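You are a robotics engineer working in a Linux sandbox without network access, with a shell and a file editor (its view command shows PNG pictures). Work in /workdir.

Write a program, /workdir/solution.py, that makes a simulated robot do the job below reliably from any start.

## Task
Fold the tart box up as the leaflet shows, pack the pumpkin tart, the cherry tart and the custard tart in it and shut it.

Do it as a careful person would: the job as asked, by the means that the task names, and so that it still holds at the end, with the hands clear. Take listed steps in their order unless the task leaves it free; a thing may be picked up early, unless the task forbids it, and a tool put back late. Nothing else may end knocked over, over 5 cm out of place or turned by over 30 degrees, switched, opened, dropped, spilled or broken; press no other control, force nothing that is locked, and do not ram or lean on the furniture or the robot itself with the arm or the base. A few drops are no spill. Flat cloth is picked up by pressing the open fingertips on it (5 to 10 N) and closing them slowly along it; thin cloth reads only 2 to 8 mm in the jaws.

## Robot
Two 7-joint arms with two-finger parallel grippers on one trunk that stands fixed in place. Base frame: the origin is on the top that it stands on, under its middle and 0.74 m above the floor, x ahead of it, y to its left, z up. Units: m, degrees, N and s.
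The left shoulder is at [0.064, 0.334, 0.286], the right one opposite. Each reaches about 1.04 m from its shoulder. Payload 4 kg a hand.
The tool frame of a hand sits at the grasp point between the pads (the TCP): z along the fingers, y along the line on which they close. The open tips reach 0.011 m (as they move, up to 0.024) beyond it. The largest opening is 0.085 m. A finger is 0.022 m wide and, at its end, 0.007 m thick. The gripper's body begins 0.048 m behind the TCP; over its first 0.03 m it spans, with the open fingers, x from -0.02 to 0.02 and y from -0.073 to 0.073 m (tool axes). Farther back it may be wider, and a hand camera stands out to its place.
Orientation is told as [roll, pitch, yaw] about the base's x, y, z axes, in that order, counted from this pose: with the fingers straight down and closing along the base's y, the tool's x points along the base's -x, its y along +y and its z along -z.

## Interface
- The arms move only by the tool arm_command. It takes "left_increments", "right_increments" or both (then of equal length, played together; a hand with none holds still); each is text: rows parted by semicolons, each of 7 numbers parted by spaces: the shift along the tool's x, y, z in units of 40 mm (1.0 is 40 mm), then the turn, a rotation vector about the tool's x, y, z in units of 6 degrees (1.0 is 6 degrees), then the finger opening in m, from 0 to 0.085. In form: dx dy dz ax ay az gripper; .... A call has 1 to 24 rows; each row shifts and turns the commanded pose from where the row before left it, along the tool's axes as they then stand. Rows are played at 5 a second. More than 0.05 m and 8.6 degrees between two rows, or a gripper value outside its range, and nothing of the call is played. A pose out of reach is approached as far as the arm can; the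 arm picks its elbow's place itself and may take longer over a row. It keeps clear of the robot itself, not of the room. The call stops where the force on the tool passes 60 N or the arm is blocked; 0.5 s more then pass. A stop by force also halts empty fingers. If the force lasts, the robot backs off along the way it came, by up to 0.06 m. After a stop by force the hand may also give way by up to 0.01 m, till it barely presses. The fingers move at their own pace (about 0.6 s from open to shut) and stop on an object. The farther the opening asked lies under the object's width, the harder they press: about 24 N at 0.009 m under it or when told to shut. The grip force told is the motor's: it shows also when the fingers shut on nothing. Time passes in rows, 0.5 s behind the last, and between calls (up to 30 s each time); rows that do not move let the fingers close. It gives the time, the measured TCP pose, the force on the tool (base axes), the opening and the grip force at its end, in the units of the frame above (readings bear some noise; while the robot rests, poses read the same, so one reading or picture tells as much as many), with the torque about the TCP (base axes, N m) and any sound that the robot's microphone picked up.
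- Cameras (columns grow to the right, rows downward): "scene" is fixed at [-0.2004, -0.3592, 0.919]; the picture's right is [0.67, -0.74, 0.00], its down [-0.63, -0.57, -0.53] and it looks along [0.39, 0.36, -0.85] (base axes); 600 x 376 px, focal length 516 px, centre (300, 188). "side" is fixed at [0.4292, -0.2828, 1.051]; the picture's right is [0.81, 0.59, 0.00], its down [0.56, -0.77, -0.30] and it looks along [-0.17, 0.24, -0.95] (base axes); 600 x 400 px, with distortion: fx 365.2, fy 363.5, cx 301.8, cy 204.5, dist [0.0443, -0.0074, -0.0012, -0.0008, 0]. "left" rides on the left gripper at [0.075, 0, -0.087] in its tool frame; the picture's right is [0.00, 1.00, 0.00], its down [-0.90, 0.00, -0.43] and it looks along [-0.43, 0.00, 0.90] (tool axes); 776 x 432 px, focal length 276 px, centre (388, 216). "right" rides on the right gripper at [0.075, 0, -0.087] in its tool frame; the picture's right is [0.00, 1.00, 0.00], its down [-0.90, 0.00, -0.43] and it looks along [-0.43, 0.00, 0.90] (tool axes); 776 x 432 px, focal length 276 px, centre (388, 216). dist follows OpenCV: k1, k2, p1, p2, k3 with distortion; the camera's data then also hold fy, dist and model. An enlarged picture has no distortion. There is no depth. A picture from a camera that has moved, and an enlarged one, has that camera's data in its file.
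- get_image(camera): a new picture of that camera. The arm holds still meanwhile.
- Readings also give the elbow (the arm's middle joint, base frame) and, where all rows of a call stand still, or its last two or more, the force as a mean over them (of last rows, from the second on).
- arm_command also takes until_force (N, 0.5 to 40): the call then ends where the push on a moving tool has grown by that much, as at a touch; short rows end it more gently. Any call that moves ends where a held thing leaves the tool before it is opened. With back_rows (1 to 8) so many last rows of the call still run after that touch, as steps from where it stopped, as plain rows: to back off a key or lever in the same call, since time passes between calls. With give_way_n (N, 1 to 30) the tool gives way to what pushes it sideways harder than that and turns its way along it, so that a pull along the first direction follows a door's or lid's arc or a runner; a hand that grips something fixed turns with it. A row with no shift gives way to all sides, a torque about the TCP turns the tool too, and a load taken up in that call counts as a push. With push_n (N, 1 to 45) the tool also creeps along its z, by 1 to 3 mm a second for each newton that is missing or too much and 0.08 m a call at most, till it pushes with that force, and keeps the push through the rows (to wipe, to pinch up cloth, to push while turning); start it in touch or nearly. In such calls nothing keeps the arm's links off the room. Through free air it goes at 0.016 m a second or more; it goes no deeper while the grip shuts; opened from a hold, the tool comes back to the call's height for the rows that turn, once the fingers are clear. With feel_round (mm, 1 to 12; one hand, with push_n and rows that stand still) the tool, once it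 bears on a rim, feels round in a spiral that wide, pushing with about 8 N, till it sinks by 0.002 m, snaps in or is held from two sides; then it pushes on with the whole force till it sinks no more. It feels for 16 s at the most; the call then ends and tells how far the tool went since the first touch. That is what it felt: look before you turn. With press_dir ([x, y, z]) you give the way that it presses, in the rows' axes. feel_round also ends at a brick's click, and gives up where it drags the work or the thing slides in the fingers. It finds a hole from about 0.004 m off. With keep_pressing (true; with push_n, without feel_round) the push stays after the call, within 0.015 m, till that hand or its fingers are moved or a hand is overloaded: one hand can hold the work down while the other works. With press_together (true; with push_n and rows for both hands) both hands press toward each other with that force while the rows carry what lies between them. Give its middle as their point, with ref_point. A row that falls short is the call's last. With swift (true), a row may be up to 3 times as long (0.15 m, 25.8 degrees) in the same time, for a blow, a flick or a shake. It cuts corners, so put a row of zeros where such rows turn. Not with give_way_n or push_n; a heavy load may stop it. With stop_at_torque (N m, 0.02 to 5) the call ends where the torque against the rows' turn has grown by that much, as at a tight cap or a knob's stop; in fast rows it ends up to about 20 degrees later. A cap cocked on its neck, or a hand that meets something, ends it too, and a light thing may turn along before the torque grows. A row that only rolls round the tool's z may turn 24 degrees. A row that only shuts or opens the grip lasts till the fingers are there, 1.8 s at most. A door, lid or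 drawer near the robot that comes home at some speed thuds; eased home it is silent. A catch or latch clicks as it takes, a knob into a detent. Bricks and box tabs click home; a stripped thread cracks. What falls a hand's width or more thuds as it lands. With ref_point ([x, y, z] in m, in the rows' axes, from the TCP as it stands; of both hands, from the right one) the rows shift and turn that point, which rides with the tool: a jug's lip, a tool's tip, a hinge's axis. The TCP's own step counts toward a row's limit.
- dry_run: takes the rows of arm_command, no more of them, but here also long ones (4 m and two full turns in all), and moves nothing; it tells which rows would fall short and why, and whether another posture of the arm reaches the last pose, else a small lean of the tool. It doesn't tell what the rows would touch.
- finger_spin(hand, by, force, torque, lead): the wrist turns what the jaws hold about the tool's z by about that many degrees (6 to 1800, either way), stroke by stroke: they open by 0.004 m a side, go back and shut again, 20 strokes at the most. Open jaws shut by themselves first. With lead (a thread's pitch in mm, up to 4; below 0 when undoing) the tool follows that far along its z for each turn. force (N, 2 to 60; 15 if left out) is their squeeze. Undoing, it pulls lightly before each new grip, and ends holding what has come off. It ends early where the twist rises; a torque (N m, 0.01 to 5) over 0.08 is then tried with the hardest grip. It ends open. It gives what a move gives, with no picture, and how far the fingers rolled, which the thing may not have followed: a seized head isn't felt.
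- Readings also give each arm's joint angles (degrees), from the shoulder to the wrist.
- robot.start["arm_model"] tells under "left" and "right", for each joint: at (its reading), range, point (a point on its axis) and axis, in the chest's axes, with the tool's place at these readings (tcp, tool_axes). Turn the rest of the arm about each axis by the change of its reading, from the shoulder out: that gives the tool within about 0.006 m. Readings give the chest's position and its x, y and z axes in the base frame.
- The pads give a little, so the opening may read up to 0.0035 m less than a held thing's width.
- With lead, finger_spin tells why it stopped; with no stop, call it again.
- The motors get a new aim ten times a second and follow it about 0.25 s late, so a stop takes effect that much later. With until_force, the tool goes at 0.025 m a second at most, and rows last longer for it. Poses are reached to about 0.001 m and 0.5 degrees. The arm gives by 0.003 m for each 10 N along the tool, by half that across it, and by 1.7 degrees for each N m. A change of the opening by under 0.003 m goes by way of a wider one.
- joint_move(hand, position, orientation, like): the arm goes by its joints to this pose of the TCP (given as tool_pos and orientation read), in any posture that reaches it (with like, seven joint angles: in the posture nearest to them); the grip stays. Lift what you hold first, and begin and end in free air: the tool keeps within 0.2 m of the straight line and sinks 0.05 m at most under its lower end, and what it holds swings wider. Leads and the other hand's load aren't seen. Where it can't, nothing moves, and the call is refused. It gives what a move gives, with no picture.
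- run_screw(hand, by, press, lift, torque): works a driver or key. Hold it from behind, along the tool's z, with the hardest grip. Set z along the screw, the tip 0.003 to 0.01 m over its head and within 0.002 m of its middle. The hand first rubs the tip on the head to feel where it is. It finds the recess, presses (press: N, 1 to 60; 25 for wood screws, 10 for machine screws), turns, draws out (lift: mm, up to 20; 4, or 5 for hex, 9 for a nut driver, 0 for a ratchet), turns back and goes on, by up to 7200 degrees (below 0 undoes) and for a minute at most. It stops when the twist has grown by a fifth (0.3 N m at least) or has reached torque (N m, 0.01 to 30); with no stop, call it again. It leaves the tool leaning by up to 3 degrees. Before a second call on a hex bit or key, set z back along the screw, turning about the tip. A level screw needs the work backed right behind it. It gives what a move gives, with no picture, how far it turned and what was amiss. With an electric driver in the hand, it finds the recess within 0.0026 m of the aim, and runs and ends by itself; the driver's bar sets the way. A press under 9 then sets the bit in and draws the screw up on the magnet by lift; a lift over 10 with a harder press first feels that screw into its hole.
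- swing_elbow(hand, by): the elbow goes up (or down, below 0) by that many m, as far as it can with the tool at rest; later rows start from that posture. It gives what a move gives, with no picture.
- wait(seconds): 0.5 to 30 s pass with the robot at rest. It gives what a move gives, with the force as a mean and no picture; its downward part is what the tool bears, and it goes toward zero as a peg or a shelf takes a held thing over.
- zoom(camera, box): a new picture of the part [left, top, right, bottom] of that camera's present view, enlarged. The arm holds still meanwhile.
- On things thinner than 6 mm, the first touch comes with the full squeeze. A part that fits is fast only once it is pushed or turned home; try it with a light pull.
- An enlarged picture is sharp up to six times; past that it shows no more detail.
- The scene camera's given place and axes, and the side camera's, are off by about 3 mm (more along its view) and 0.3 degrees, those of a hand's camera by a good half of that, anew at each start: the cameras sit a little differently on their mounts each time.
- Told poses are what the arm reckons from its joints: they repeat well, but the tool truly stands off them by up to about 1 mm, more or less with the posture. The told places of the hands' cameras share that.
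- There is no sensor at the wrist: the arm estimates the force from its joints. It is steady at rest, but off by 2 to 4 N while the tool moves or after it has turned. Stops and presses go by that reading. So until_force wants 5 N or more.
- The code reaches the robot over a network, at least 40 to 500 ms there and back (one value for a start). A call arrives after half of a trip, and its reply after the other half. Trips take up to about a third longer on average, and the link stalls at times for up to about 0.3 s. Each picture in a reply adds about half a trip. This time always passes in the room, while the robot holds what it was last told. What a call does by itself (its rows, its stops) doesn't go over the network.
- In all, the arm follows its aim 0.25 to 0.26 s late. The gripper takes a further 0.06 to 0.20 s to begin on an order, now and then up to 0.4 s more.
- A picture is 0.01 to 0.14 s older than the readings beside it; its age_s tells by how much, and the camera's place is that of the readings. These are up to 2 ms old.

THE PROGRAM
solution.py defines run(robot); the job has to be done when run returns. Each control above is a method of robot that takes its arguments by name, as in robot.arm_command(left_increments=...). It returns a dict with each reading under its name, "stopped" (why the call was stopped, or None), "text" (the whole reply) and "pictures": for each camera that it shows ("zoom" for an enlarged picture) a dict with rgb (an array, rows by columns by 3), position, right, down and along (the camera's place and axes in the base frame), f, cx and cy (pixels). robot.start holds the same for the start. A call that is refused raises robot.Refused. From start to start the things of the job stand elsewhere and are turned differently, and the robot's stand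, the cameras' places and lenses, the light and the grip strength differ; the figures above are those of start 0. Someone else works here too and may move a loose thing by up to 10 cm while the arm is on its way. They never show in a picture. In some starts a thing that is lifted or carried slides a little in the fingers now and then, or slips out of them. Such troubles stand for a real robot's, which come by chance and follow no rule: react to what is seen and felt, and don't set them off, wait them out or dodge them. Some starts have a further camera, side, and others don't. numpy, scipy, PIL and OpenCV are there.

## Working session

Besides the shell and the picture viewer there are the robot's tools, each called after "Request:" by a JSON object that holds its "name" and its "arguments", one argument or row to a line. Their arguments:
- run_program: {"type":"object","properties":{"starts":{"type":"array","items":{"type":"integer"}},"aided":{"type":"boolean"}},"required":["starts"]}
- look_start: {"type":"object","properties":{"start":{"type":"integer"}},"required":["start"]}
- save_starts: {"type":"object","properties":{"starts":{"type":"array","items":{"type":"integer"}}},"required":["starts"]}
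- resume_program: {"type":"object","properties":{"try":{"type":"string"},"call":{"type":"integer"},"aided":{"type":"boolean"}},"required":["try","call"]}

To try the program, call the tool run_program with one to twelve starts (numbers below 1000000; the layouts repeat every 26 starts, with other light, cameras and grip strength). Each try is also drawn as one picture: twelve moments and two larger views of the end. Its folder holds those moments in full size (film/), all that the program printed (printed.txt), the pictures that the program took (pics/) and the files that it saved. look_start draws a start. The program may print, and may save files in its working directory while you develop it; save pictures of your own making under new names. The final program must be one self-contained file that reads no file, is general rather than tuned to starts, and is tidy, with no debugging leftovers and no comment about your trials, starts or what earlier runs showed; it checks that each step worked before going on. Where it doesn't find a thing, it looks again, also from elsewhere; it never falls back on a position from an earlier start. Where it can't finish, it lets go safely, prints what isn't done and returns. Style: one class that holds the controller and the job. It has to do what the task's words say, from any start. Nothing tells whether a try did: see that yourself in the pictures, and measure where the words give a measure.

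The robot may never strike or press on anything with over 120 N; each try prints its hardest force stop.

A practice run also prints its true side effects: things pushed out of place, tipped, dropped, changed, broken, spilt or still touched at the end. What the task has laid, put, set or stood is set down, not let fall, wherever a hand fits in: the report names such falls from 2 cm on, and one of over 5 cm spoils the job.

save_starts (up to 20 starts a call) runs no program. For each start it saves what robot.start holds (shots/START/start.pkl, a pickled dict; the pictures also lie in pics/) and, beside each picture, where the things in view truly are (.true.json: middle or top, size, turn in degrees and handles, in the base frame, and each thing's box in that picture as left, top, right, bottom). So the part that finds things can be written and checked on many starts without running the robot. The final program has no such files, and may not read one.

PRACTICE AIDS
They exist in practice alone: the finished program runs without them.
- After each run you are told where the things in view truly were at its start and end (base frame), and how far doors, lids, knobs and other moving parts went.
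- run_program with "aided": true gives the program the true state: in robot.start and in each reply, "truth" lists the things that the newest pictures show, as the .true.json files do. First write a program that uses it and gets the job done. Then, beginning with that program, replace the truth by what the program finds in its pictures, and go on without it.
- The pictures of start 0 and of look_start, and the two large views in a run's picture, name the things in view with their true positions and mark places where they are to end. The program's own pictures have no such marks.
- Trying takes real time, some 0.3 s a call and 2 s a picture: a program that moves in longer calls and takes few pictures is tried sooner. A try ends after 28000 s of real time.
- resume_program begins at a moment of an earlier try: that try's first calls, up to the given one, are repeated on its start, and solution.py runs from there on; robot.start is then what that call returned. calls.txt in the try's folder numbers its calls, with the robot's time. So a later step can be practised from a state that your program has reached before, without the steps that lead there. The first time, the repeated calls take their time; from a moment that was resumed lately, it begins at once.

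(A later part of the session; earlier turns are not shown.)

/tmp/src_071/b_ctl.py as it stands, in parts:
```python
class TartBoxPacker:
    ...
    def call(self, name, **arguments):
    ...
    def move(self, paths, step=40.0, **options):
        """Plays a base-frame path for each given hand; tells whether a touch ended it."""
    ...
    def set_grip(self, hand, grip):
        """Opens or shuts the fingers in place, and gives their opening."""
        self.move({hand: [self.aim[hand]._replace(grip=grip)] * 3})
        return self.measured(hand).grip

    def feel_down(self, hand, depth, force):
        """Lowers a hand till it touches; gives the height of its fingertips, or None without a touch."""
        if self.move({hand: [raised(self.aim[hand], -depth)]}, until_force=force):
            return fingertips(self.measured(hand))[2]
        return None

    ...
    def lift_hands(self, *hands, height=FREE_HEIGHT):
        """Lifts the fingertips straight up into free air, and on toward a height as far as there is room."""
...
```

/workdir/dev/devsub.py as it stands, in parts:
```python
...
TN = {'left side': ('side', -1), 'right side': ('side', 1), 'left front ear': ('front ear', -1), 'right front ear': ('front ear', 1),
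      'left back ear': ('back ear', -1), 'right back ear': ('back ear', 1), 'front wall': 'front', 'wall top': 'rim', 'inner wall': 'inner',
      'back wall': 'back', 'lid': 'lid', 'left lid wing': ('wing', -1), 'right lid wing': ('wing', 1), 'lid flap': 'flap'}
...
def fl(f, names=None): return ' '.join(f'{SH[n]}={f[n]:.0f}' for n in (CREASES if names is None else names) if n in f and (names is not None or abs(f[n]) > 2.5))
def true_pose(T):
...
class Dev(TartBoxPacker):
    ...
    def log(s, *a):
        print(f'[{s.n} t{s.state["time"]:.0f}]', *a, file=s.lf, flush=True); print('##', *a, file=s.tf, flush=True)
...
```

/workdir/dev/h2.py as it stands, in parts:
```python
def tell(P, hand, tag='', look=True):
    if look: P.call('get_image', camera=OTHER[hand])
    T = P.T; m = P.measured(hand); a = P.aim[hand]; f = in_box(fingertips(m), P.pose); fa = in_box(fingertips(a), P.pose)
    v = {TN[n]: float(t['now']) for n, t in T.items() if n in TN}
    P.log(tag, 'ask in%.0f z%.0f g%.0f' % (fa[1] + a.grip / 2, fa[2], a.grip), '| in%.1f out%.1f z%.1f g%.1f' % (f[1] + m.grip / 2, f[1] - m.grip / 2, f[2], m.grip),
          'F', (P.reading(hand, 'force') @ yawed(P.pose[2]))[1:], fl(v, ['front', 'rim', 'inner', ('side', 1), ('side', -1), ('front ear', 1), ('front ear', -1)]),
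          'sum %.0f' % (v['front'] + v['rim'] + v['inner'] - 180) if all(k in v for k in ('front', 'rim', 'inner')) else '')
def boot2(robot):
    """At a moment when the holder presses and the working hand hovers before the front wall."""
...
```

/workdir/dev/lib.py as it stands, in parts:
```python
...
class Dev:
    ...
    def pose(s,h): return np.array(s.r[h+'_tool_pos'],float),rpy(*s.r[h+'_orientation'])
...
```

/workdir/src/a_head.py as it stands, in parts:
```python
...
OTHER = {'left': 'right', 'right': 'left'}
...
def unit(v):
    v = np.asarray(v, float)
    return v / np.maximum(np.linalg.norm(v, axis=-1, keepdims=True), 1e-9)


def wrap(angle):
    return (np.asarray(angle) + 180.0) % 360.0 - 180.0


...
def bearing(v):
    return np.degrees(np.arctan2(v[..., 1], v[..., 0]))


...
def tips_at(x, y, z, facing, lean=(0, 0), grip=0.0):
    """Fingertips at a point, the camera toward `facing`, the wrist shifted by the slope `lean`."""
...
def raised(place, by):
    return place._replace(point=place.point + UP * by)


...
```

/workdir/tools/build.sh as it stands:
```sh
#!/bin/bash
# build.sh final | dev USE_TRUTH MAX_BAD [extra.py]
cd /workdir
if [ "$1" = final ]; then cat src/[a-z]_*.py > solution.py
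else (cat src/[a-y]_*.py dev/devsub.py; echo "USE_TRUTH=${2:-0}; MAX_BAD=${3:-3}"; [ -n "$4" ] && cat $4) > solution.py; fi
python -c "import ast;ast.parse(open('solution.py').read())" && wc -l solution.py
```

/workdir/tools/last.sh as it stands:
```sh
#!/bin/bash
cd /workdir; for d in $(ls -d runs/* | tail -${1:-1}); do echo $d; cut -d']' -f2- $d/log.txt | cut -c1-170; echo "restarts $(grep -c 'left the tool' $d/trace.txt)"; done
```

```bash
cd /workdir; cat dev/h2.py > dev/h4.py; cat >> dev/h4.py <<'E'


def run(robot):
    P, hand, detail = boot2(robot); P.log(hand, detail, fl(P.folds)); x, facing = detail; other = OTHER[hand]
    play = P.play
    def played(hand, places, *a, **k):
        r = play(hand, places, *a, **k); tell(P, hand); return r
    P.play = played
    def A(y, z, grip, lean=0.0):
        across = grip / 2 * unit([1, lean]); return tips_at(x, y + across[0], z + across[1], facing, (0, -lean), grip)
    def behind(front, radius=37.0, grip=85.0):
        a = np.radians(front); return A(-78 - radius * np.cos(a), 2 + radius * np.sin(a), grip, 0.42)
    try:
        P.lift_hands(other, height=90)
        f = min((90, -90), key=lambda f: abs(wrap(bearing(P.aim[other].axes[:, 0]) - P.pose[2] - f)))
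        hold = tips_at(0, 71, 38, f, (0, 0.2), 85)
        play(other, [raised(hold, 50), raised(hold, 12)], 20)
        h = P.feel_down(other, 22, 6); P.call('get_image', camera='scene'); tell(P, other, 'touch %s' % h)
        P.move({other: [P.aim[other]._replace(grip=g) for g in (85, 81, 77, 77, 77)]}, push_n=20, keep_pressing=True); P.holder = other
        P.call('get_image', camera='scene'); tell(P, other, 'press'); P.log(fl({TN[n]: float(t['now']) for n, t in P.T.items() if n in TN}), true_pose(P.T) - P.pose)
        start = 32
        P.play(hand, [raised(behind(start, 56), 65), behind(start, 56), *[behind(front, 37, grip) for front, grip in zip(np.linspace(start, 90, 9), np.linspace(85, 57, 9))]], 20)
        P.play(hand, [A(*row) for row in ((-78, 40, 51, 0.42), (-78, 40, 45, 0.42), (-78, 40, 39, 0.42), (-78, 38, 39, 0.28), (-78, 36, 35, 0.14), (-78, 33, 35))])
        P.play(hand, [A(-78, z, grip) for z, grip in ((29, 35), (24.5, 31.8), (20.5, 28.5), (17, 25), (11, 25), (5, 25))])
        P.play(hand, [A(-79, 5, 20)] + [tips_at(x, y, 5, facing, grip=15)._replace(grip=0) for y in (-72, -74, -74, -72)])
        P.set_grip(hand, 30)
        P.play(hand, [tips_at(x, -72, 58, facing, grip=30), *[tips_at(x, -73, 54, facing)] * 4])
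        P.feel_down(hand, 19, 25); tell(P, hand, 'end'); P.log(fl({TN[n]: float(t['now']) for n, t in P.T.items() if n in TN}), true_pose(P.T) - P.pose)
    except Trouble as e: P.log('TROUBLE', e)
E
tools/build.sh dev 0 3 dev/h4.py
```

```text
1950 solution.py
```

Request:
{"name": "resume_program", "arguments": {
  "try": "071_start164",
  "call": 242,
  "aided": true
}}

```text
start 164: the program crashed; ended at 410 s after 3 calls; force stops 0; side effects: tart box is still touched; picture: runs/079_start164/film.png
truly, at the start (base frame, m): tart box middle [0.186, -0.139, 0.002], turned 154.0 degrees; pumpkin tart middle [0.188, 0.093, 0.019], turned -3.0 degrees; tart box inside top [0.185, -0.14, 0.003], turned 154.0 degrees; cherry tart middle [0.193, 0.179, 0.019], turned -3.0 degrees; custard tart middle [0.197, 0.265, 0.019], turned -3.0 degrees; tart box left front ear middle [0.323, -0.095, 0.002], turned to -0.0 degrees (shut 90.0, open 0.0); tart box inner wall middle [0.248, -0.009, 0.002], turned to 0.0 degrees (shut 90.0, open 0.0); tart box wall top middle [0.238, -0.03, 0.002], turned to -0.0 degrees (shut 90.0, open 0.0); tart box front wall middle [0.228, -0.051, 0.002], turned to -0.0 degrees (shut 90.0, open 0.0); tart box leaflet middle [0.552, -0.243, 0.133], turned -80.0 degrees; tart board middle [0.193, 0.179, 0.005], turned -3.0 degrees; tart box left side middle [0.28, -0.184, 0.002], turned to 0.0 degrees (shut 90.0, open 0.0); tart box right front ear middle [0.134, -0.004, 0.002], turned to -0.0 degrees (shut 90.0, open 0.0); tart box left back ear middle [0.238, -0.271, 0.002], turned to 0.0 degrees (shut 90.0, open 0.0); tart box right side middle [0.091, -0.093, 0.002], turned to 0.0 degrees (shut 90.0, open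 0.0); tart box back wall middle [0.143, -0.227, 0.002], turned to -0.0 degrees (shut 90.0, open 0.0)
truly, at the end (base frame, m): tart box middle [0.273, -0.156, 0.001], turned 174.0 degrees; pumpkin tart middle [0.188, 0.093, 0.019], turned -3.0 degrees; tart box inside top [0.273, -0.158, 0.003], turned 174.0 degrees; cherry tart middle [0.193, 0.179, 0.019], turned -3.0 degrees; custard tart middle [0.197, 0.265, 0.019], turned -3.0 degrees; tart box right back ear middle [0.202, -0.222, 0.025], turned to 91.9 degrees (shut 90.0, open 0.0); tart box back wall middle [0.263, -0.253, 0.001], turned to 0.3 degrees (shut 90.0, open 0.0); tart box left back ear middle [0.329, -0.234, 0.025], turned to 93.2 degrees (shut 90.0, open 0.0); tart box right side middle [0.186, -0.147, 0.022], turned to 81.4 degrees (shut 90.0, open 0.0); tart box wall top middle [0.284, -0.052, 0.035], turned to 44.5 degrees (shut 90.0, open 0.0); tart box inner wall middle [0.282, -0.07, 0.048], turned to 59.2 degrees (shut 90.0, open 0.0); tart box left side middle [0.36, -0.165, 0.022], turned to 81.9 degrees (shut 90.0, open 0.0); tart box front wall middle [0.282, -0.066, 0.017], turned to 47.2 degrees (shut 90.0, open 0.0); tart box right front ear middle [0.219, -0.075, 0.026], turned to 86.8 degrees (shut 90.0, open 0.0); tart box lid middle [0.254, -0.344, 0.002], turned to -0.0 degrees (shut 90.0, open 0.0); tart box left front ear middle [0.342, -0.088, 0.025], turned to 87.6 degrees (shut 90.0, open 0.0)
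truly, parts that move: tart box left front ear turns from 90 (shut) to 0 (open) degrees: -0 at the start, -0 to 87.6 on the way, 87.6 at the end; tart box inner wall turns from 90 (shut) to 0 (open) degrees: 0 at the start, 0 to 59.2 on the way, 59.2 at the end; tart box wall top turns from 90 (shut) to 0 (open) degrees: -0 at the start, -0 to 44.5 on the way, 44.5 at the end; tart box front wall turns from 90 (shut) to 0 (open) degrees: -0 at the start, -0 to 47.2 on the way, 47.2 at the end; tart box left side turns from 90 (shut) to 0 (open) degrees: 0 at the start, 0 to 81.9 on the way, 81.9 at the end; tart box right front ear turns from 90 (shut) to 0 (open) degrees: -0 at the start, -0 to 86.8 on the way, 86.8 at the end; tart box left back ear turns from 90 (shut) to 0 (open) degrees: 0 at the start, 0 to 93.2 on the way, 93.2 at the end; tart box right side turns from 90 (shut) to 0 (open) degrees: 0 at the start, 0 to 81.4 on the way, 81.4 at the end
Traceback (most recent call last):
  File "solution.py", line 1935, in run
    P.lift_hands(other, height=90)
    ~~~~~~~~~~~~^^^^^^^^^^^^^^^^^^
  File "solution.py", line 501, in lift_hands
    least = {hand: min(slack(hand, goals[hand]) - 5, 0) for hand in hands}
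                       ~~~~~^^^^^^^^^^^^^^^^^^^
  File "solution.py", line 498, in slack
    return min(self.hand_slack(hand, place), self.robot_apart(hand, place, goals[OTHER[hand]]))
               ~~~~~~~~~~~~~~~^^^^^^^^^^^^^
  File "solution.py", line 551, in hand_slack
    return np.minimum(self.joint_slack(hand, place)[0], self.room_slack(place))
                                                        ~~~~~~~~~~~~~~~^^^^^^^
  File "solution.py", line 548, in room_slack
    return (on_map(self.room, middles, 2) - radii).min(-1) - 2
            ~~~~~~^^^^^^^^^^^^^^^^^^^^^^^
  File "solution.py", line 337, in on_map
    cells = ((points - (*MAP_CORNER, 0)) / (coarseness * MAP_CELL) + 0.5).astype(int)[..., :values.ndim]
                                                                                            ^^^^^^^^^^^
AttributeError: 'NoneType' object has no attribute 'ndim'
```

```bash
/workdir/tools/last.sh 1
```

```text
runs/079_start164
 left (np.float64(-10.0), 180) s+=81 s-=82 fe+=87 fe-=88 be+=92 be-=93 front=47 rim=44 inner=59
restarts 0
```

```bash
cd /workdir; ls src dev tools; wc -l src/*; cat dev/h4.py; cat tools/build.sh
```

```text
dev:
devsub.py
e1.py
e10.py
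e11.py
e12.py
e13.py
e14.py
e15.py
e16.py
e17.py
e18.py
e19.py
e2.py
e20.py
e21.py
e3.py
e4.py
e5.py
e6.py
e7.py
e8.py
e9.py
f1.py
front_a.py
front_b.py
g1.py
g2.py
g3.py
g4.py
g5.py
h1.py
h2.py
h3.py
h4.py
lib.py
mk.sh
ops.py
res.py
s1.py

src:
a_head.py
b_ctl.py
c_plan.py
d_see.py
e_look.py
f_job.py
z_run.py

tools:
_built.py
base.py
brief.py
brief2.py
brief3.py
build.sh
draw.py
e1.py
ed.py
geom.py
grip.py
last.sh
layouts.py
lg.sh
mont.py
mos.py
recs.py
rect.py
res.sh
summ.py
surv.py
sweep.py
t_cls.py
t_dbg.py
t_elb.py
t_feas.py
t_feas2.py
t_flat.py
t_flow.py
t_front.py
t_map.py
t_mean.py
t_ov.py
t_plan.py
t_rest.py
t_see.py
t_sup.py
t_tart.py
t_tart2.py
t_why.py
tf.sh
tr.sh
w2.py
wings.py
   349 src/a_head.py
   169 src/b_ctl.py
   289 src/c_plan.py
   322 src/d_see.py
   167 src/e_look.py
   486 src/f_job.py
     2 src/z_run.py
  1784 total


def tell(P, hand, tag='', look=True):
    if look: P.call('get_image', camera=OTHER[hand])
    T = P.T; m = P.measured(hand); a = P.aim[hand]; f = in_box(fingertips(m), P.pose); fa = in_box(fingertips(a), P.pose)
    v = {TN[n]: float(t['now']) for n, t in T.items() if n in TN}
    P.log(tag, 'ask in%.0f z%.0f g%.0f' % (fa[1] + a.grip / 2, fa[2], a.grip), '| in%.1f out%.1f z%.1f g%.1f' % (f[1] + m.grip / 2, f[1] - m.grip / 2, f[2], m.grip),
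          'F', (P.reading(hand, 'force') @ yawed(P.pose[2]))[1:], fl(v, ['front', 'rim', 'inner', ('side', 1), ('side', -1), ('front ear', 1), ('front ear', -1)]),
          'sum %.0f' % (v['front'] + v['rim'] + v['inner'] - 180) if all(k in v for k in ('front', 'rim', 'inner')) else '')
def boot2(robot):
    """At a moment when the holder presses and the working hand hovers before the front wall."""
    start = pickle.load(open('/workdir/shots/0/start.pkl', 'rb'))
    if 'arm_model' not in robot.start: robot.start['arm_model'] = start['arm_model']
    P = Dev(robot)
    for h in HANDS:
        if P.aim[h].grip < 2: P.aim[h] = P.aim[h]._replace(grip=0.0)
    hand = max(HANDS, key=lambda h: fingertips(P.aim[h])[2])
    for c in (*HANDS, 'scene'): P.call('get_image', camera=c)
    P.pose = true_pose(P.T); P.folds.update({TN[n]: float(t['now']) for n, t in P.T.items() if n in TN}); P.holder = OTHER[hand]
    x = 10 * np.sign(in_box(fingertips(P.aim[hand]), P.pose)[0])
    facing = min((0, 180), key=lambda f: abs(P.joint_slack(hand, in_base(tips_at(x, -60, 40, f), P.pose))[1] - P.joint_slack(hand, P.aim[hand])[1]) - min(P.joint_slack(hand, in_base(tips_at(x, -60, 40, f), P.pose))[0], 20))
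    return P, hand, (x, facing)
OFF = (0, 0)
def run(robot):
    P, hand, detail = boot2(robot); P.log(hand, detail, fl(P.folds))
    P.pose = P.pose + np.array([*OFF, 0]) @ yawed(-P.pose[2]); play = P.play
    def played(hand, places, *a, **k):
        r = play(hand, places, *a, **k); tell(P, hand); return r
    P.play = played
    try: P.front_step().method(hand, detail); tell(P, hand, 'end')
    except Trouble as e: P.log('TROUBLE', e)


def run(robot):
    P, hand, detail = boot2(robot); P.log(hand, detail, fl(P.folds)); x, facing = detail; other = OTHER[hand]
    play = P.play
    def played(hand, places, *a, **k):
        r = play(hand, places, *a, **k); tell(P, hand); return r
    P.play = played
    def A(y, z, grip, lean=0.0):
        across = grip / 2 * unit([1, lean]); return tips_at(x, y + across[0], z + across[1], facing, (0, -lean), grip)
    def behind(front, radius=37.0, grip=85.0):
        a = np.radians(front); return A(-78 - radius * np.cos(a), 2 + radius * np.sin(a), grip, 0.42)
    try:
        P.lift_hands(other, height=90)
        f = min((90, -90), key=lambda f: abs(wrap(bearing(P.aim[other].axes[:, 0]) - P.pose[2] - f)))
        hold = tips_at(0, 71, 38, f, (0, 0.2), 85)
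        play(other, [raised(hold, 50), raised(hold, 12)], 20)
        h = P.feel_down(other, 22, 6); P.call('get_image', camera='scene'); tell(P, other, 'touch %s' % h)
        P.move({other: [P.aim[other]._replace(grip=g) for g in (85, 81, 77, 77, 77)]}, push_n=20, keep_pressing=True); P.holder = other
        P.call('get_image', camera='scene'); tell(P, other, 'press'); P.log(fl({TN[n]: float(t['now']) for n, t in P.T.items() if n in TN}), true_pose(P.T) - P.pose)
        start = 32
        P.play(hand, [raised(behind(start, 56), 65), behind(start, 56), *[behind(front, 37, grip) for front, grip in zip(np.linspace(start, 90, 9), np.linspace(85, 57, 9))]], 20)
        P.play(hand, [A(*row) for row in ((-78, 40, 51, 0.42), (-78, 40, 45, 0.42), (-78, 40, 39, 0.42), (-78, 38, 39, 0.28), (-78, 36, 35, 0.14), (-78, 33, 35))])
        P.play(hand, [A(-78, z, grip) for z, grip in ((29, 35), (24.5, 31.8), (20.5, 28.5), (17, 25), (11, 25), (5, 25))])
        P.play(hand, [A(-79, 5, 20)] + [tips_at(x, y, 5, facing, grip=15)._replace(grip=0) for y in (-72, -74, -74, -72)])
        P.set_grip(hand, 30)
        P.play(hand, [tips_at(x, -72, 58, facing, grip=30), *[tips_at(x, -73, 54, facing)] * 4])
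        P.feel_down(hand, 19, 25); tell(P, hand, 'end'); P.log(fl({TN[n]: float(t['now']) for n, t in P.T.items() if n in TN}), true_pose(P.T) - P.pose)
    except Trouble as e: P.log('TROUBLE', e)
#!/bin/bash
# build.sh final | dev USE_TRUTH MAX_BAD [extra.py]
cd /workdir
if [ "$1" = final ]; then cat src/[a-z]_*.py > solution.py
else (cat src/[a-y]_*.py dev/devsub.py; echo "USE_TRUTH=${2:-0}; MAX_BAD=${3:-3}"; [ -n "$4" ] && cat $4) > solution.py; fi
python -c "import ast;ast.parse(open('solution.py').read())" && wc -l solution.py
```

```bash
cd /workdir; cat dev/h2.py; cat tools/last.sh; grep -n "def " src/*.py | cut -c1-140
```

```text
def tell(P, hand, tag='', look=True):
    if look: P.call('get_image', camera=OTHER[hand])
    T = P.T; m = P.measured(hand); a = P.aim[hand]; f = in_box(fingertips(m), P.pose); fa = in_box(fingertips(a), P.pose)
    v = {TN[n]: float(t['now']) for n, t in T.items() if n in TN}
    P.log(tag, 'ask in%.0f z%.0f g%.0f' % (fa[1] + a.grip / 2, fa[2], a.grip), '| in%.1f out%.1f z%.1f g%.1f' % (f[1] + m.grip / 2, f[1] - m.grip / 2, f[2], m.grip),
          'F', (P.reading(hand, 'force') @ yawed(P.pose[2]))[1:], fl(v, ['front', 'rim', 'inner', ('side', 1), ('side', -1), ('front ear', 1), ('front ear', -1)]),
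          'sum %.0f' % (v['front'] + v['rim'] + v['inner'] - 180) if all(k in v for k in ('front', 'rim', 'inner')) else '')
def boot2(robot):
    """At a moment when the holder presses and the working hand hovers before the front wall."""
    start = pickle.load(open('/workdir/shots/0/start.pkl', 'rb'))
    if 'arm_model' not in robot.start: robot.start['arm_model'] = start['arm_model']
    P = Dev(robot)
    for h in HANDS:
        if P.aim[h].grip < 2: P.aim[h] = P.aim[h]._replace(grip=0.0)
    hand = max(HANDS, key=lambda h: fingertips(P.aim[h])[2])
    for c in (*HANDS, 'scene'): P.call('get_image', camera=c)
    P.pose = true_pose(P.T); P.folds.update({TN[n]: float(t['now']) for n, t in P.T.items() if n in TN}); P.holder = OTHER[hand]
    x = 10 * np.sign(in_box(fingertips(P.aim[hand]), P.pose)[0])
    facing = min((0, 180), key=lambda f: abs(P.joint_slack(hand, in_base(tips_at(x, -60, 40, f), P.pose))[1] - P.joint_slack(hand, P.aim[hand])[1]) - min(P.joint_slack(hand, in_base(tips_at(x, -60, 40, f), P.pose))[0], 20))
    return P, hand, (x, facing)
OFF = (0, 0)
def run(robot):
    P, hand, detail = boot2(robot); P.log(hand, detail, fl(P.folds))
    P.pose = P.pose + np.array([*OFF, 0]) @ yawed(-P.pose[2]); play = P.play
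    def played(hand, places, *a, **k):
        r = play(hand, places, *a, **k); tell(P, hand); return r
    P.play = played
    try: P.front_step().method(hand, detail); tell(P, hand, 'end')
    except Trouble as e: P.log('TROUBLE', e)
#!/bin/bash
cd /workdir; for d in $(ls -d runs/* | tail -${1:-1}); do echo $d; cut -d']' -f2- $d/log.txt | cut -c1-170; echo "restarts $(grep -c 'left the tool' $d/trace.txt)"; done
src/a_head.py:48:def mirrored(name, parent, corners):
src/a_head.py:102:def unit(v):
src/a_head.py:107:def wrap(angle):
src/a_head.py:111:def heading(angle):
src/a_head.py:117:def bearing(v):
src/a_head.py:121:def turn(axis, angle):
src/a_head.py:125:def dot(a, b):
src/a_head.py:129:def yawed(angle):
src/a_head.py:134:def placed(points, pose):
src/a_head.py:142:def in_base(place, pose):
src/a_head.py:148:def stacked(places):
src/a_head.py:153:def in_box(points, pose):
src/a_head.py:158:def along_outline(corners, step):
src/a_head.py:172:def half_planes(corners):
src/a_head.py:177:def outside_by(corners, points):
src/a_head.py:183:def segment_gap(a, b, c, d):
src/a_head.py:193:def tip_length(grip):
src/a_head.py:198:def tips_at(x, y, z, facing, lean=(0, 0), grip=0.0):
src/a_head.py:207:def fingertips(place):
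src/a_head.py:211:def raised(place, by):
src/a_head.py:215:def panel_frames(folds):
src/a_head.py:226:def crease_line(name):
src/a_head.py:234:def edge_samples():
src/a_head.py:254:def lineage(name):
src/a_head.py:262:def card_points(folds, step=20.0, filled=False):
src/a_head.py:276:def card_above(folds, height):
src/a_head.py:282:def is_locked(folds):
src/a_head.py:287:def lid_point(back, lid, along, inward=0.0):
src/a_head.py:294:def hand_blocks(grip):
src/a_head.py:307:def hand_balls(place):
src/a_head.py:318:def hands_apart(one, two):
src/a_head.py:325:def best_of(fits):
src/a_head.py:329:def signed_distance(free, cell):
src/a_head.py:335:def on_map(values, points, coarseness=1):
src/a_head.py:341:def near_points(points, radius):
src/b_ctl.py:4:    def __init__(self, robot):
src/b_ctl.py:23:    def call(self, name, **arguments):
src/b_ctl.py:32:    def reading(self, hand, name):
src/b_ctl.py:35:    def measured(self, hand):
src/b_ctl.py:40:    def resync(self, *hands):
src/b_ctl.py:45:    def cut_into_rows(self, paths, step):
src/b_ctl.py:61:    def increments(self, hand, places):
src/b_ctl.py:69:    def move(self, paths, step=40.0, **options):
src/b_ctl.py:100:    def rows_at_a_time(self, hand, places):
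src/b_ctl.py:107:    def straighten(self, hand):
src/b_ctl.py:116:    def play(self, hand, places, step=40.0, **options):
src/b_ctl.py:120:    def pause(self, seconds):
src/b_ctl.py:123:    def set_grip(self, hand, grip):
src/b_ctl.py:128:    def feel_down(self, hand, depth, force):
src/b_ctl.py:134:    def hold_down(self, hand, place, force):
src/b_ctl.py:143:    def lift_hands(self, *hands, height=FREE_HEIGHT):
src/b_ctl.py:145:        def lifted(place, level):
src/b_ctl.py:148:        def slack(hand, place):
src/b_ctl.py:159:    def jump(self, hand, place):
src/c_plan.py:4:    def arm_line(self, hand, place):
src/c_plan.py:13:    def joint_slack(self, hand, place):
src/c_plan.py:28:    def room_slack(self, place):
src/c_plan.py:32:    def hand_slack(self, hand, place):
src/c_plan.py:35:    def link_gaps(self, hand, place, other):
src/c_plan.py:44:    def arms_apart(self, hand, place, other):
src/c_plan.py:47:    def robot_apart(self, hand, place, other):
src/c_plan.py:50:    def chart_rests(self):
src/c_plan.py:66:    def alone_slack(self, hand, place):
src/c_plan.py:70:    def off_card(self, place, card):
src/c_plan.py:75:    def card_slack(self, folds, poses):
src/c_plan.py:85:    def crossing(self, hand, start, goal, height, bulge):
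src/c_plan.py:104:    def leg(self, hand, start, goal, other=None):
src/c_plan.py:123:    def travel(self, goals):
src/c_plan.py:150:    def travel_alone(self, hand, places):
src/c_plan.py:161:    def keys_slack(self, hand, keys, poses, most, least=LEAST_SLACK, alone=False):
src/c_plan.py:182:    def best_ways(self, step, folds, poses):
src/c_plan.py:210:    def help_slack(work, keys, walls):
src/c_plan.py:220:    def holds_to_move(folds):
src/c_plan.py:231:    def plan_moves(self, steps):
src/d_see.py:3:    def snap(self, hand):
src/d_see.py:7:    def to_view(self, hand, picture):
src/d_see.py:14:    def not_robot(self, view):
src/d_see.py:39:    def camera(self, view):
src/d_see.py:45:    def project(self, view, points):
src/d_see.py:51:    def sample(image, pixels):
src/d_see.py:57:    def from_above(self, view, image, height, corner=MAP_CORNER, cell=MAP_CELL, shape=MAP_SHAPE):
src/d_see.py:70:    def edges_in(self, view, pose, folds):
src/d_see.py:104:    def edge_strength(self, view, edges, reach):
src/d_see.py:123:    def cardness(self, hand, colour):
src/d_see.py:129:    def match_edges(self, view, edges, reach):
src/d_see.py:138:    def fit_box(self, views, pose, folds, slack, reaches=(8, 5, 3, 2, 1.5), learn=False):
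src/d_see.py:192:    def search_box(self, views, centre, half, yaws):
src/d_see.py:202:    def sweep(self, views, points, normals, centre, half, yaws):
src/d_see.py:233:    def learn_tint(self, views, pose):
src/d_see.py:244:    def agreement_at(self, views, height, corner=MAP_CORNER, cell=MAP_CELL, shape=MAP_SHAPE):
src/d_see.py:257:    def board_points(self):
src/d_see.py:260:    def chart_table(self, views):
src/d_see.py:279:    def chart_room(self):
src/d_see.py:294:    def spot_tarts(self, view, centre, half, height):
src/d_see.py:303:        def ring(image, radius):
src/e_look.py:4:    def survey(self):
src/e_look.py:27:    def view_of(self, point, avoid=()):
src/e_look.py:42:    def find_box(self, views):
src/e_look.py:48:    def find_tarts(self, views, names, centre=(250, 0), half=(400, 720)):
src/e_look.py:60:    def height_under(self, point):
src/e_look.py:66:    def boxed(self, name):
src/e_look.py:70:    def chart(self, views):
src/e_look.py:81:    def take_stock(self):
src/e_look.py:103:    def free_at(self, point, radius):
src/e_look.py:106:    def glance(self):
src/e_look.py:113:    def look(self, worked=()):
src/e_look.py:132:    def distance(one, two):
src/e_look.py:135:    def see_box(self, views, worked, trust=3):
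src/e_look.py:141:        def fit_from(pose, folds):
src/e_look.py:145:        def differs(fit, pose, folds):
src/f_job.py:3:    def shift_box(self, hand, hold, route):
src/f_job.py:32:    def carry(self, hand, places, step):
src/f_job.py:38:    def make_room(self, steps):
src/f_job.py:58:    def fold_steps(self, s):
src/f_job.py:66:    def holders(spots, away, facings=(0, 60, -60), leans=(0, 0.3), angles=(0, 55, -55)):
src/f_job.py:74:    def pusher(x, y, outward, spin=0):
src/f_job.py:78:    def raise_edge(self, hand, at, name, width):
src/f_job.py:99:    def feel_table(self, hand):
src/f_job.py:105:    def side_step(self, s):
src/f_job.py:106:        def fold(hand, at):
src/f_job.py:119:    def ear_step(self, s, end):
src/f_job.py:120:        def at(facing, angle, gap=0.0, z=14.0):
src/f_job.py:126:        def nudge(facing):
src/f_job.py:132:        def fold(hand, facing):
src/f_job.py:146:    def front_step(self):
src/f_job.py:147:        def on_inner(front, rim):
src/f_job.py:151:        def astride(x, facing, y, z, grip, lean=0.0):
src/f_job.py:156:        def behind(x, facing, front, radius=37.0, grip=85.0):
src/f_job.py:160:        def roll_flat(hand, x, facing):
src/f_job.py:178:        def roll_curled(hand, x, facing):
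src/f_job.py:187:        def fold(hand, detail):
src/f_job.py:213:    def wing_step(self, s):
src/f_job.py:214:        def fold(hand, at):
src/f_job.py:225:    def flap_step(self):
src/f_job.py:226:        def fold(hand, at):
src/f_job.py:239:    def back_step(self):
src/f_job.py:240:        def pinch(facing, back, lid, grip=0.0, off=0.0):
src/f_job.py:245:        def under(angle, drop):
src/f_job.py:248:        def fold(hand, facing):
src/f_job.py:270:    def lid_step(self):
src/f_job.py:271:        def behind(back, lid, gap=0.0):
src/f_job.py:275:        def fold(hand, stop):
src/f_job.py:288:    def grasps(self, hand, tart, lean):
src/f_job.py:296:    def tart_step(self, name, x, y, facing):
src/f_job.py:297:        def pack(hand, detail):
src/f_job.py:309:    def take_tart(self, hand, name, lean, slot):
src/f_job.py:333:    def look_for_tart(self, views, name):
src/f_job.py:346:    def set_tart(self, hand, name, slot):
src/f_job.py:364:    def tuck_step(self):
src/f_job.py:365:        def at(s, facing, x, back, lid, inward=27.0, roll=0.2, up=0.0):
src/f_job.py:369:        def tuck(hand, facings):
src/f_job.py:370:            def both(rows, step):
src/f_job.py:391:    def shut_step(self):
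src/f_job.py:392:        def shut(hand, place):
src/f_job.py:406:    def attempt(self, steps):
src/f_job.py:423:    def achieved(self, step):
src/f_job.py:439:    def tries(self, step):
src/f_job.py:442:    def let_go(self):
src/f_job.py:456:    def has_tart(self, hand):
src/f_job.py:459:    def remaining(self, side, done):
src/f_job.py:466:    def run(self):
src/z_run.py:1:def run(robot):
```

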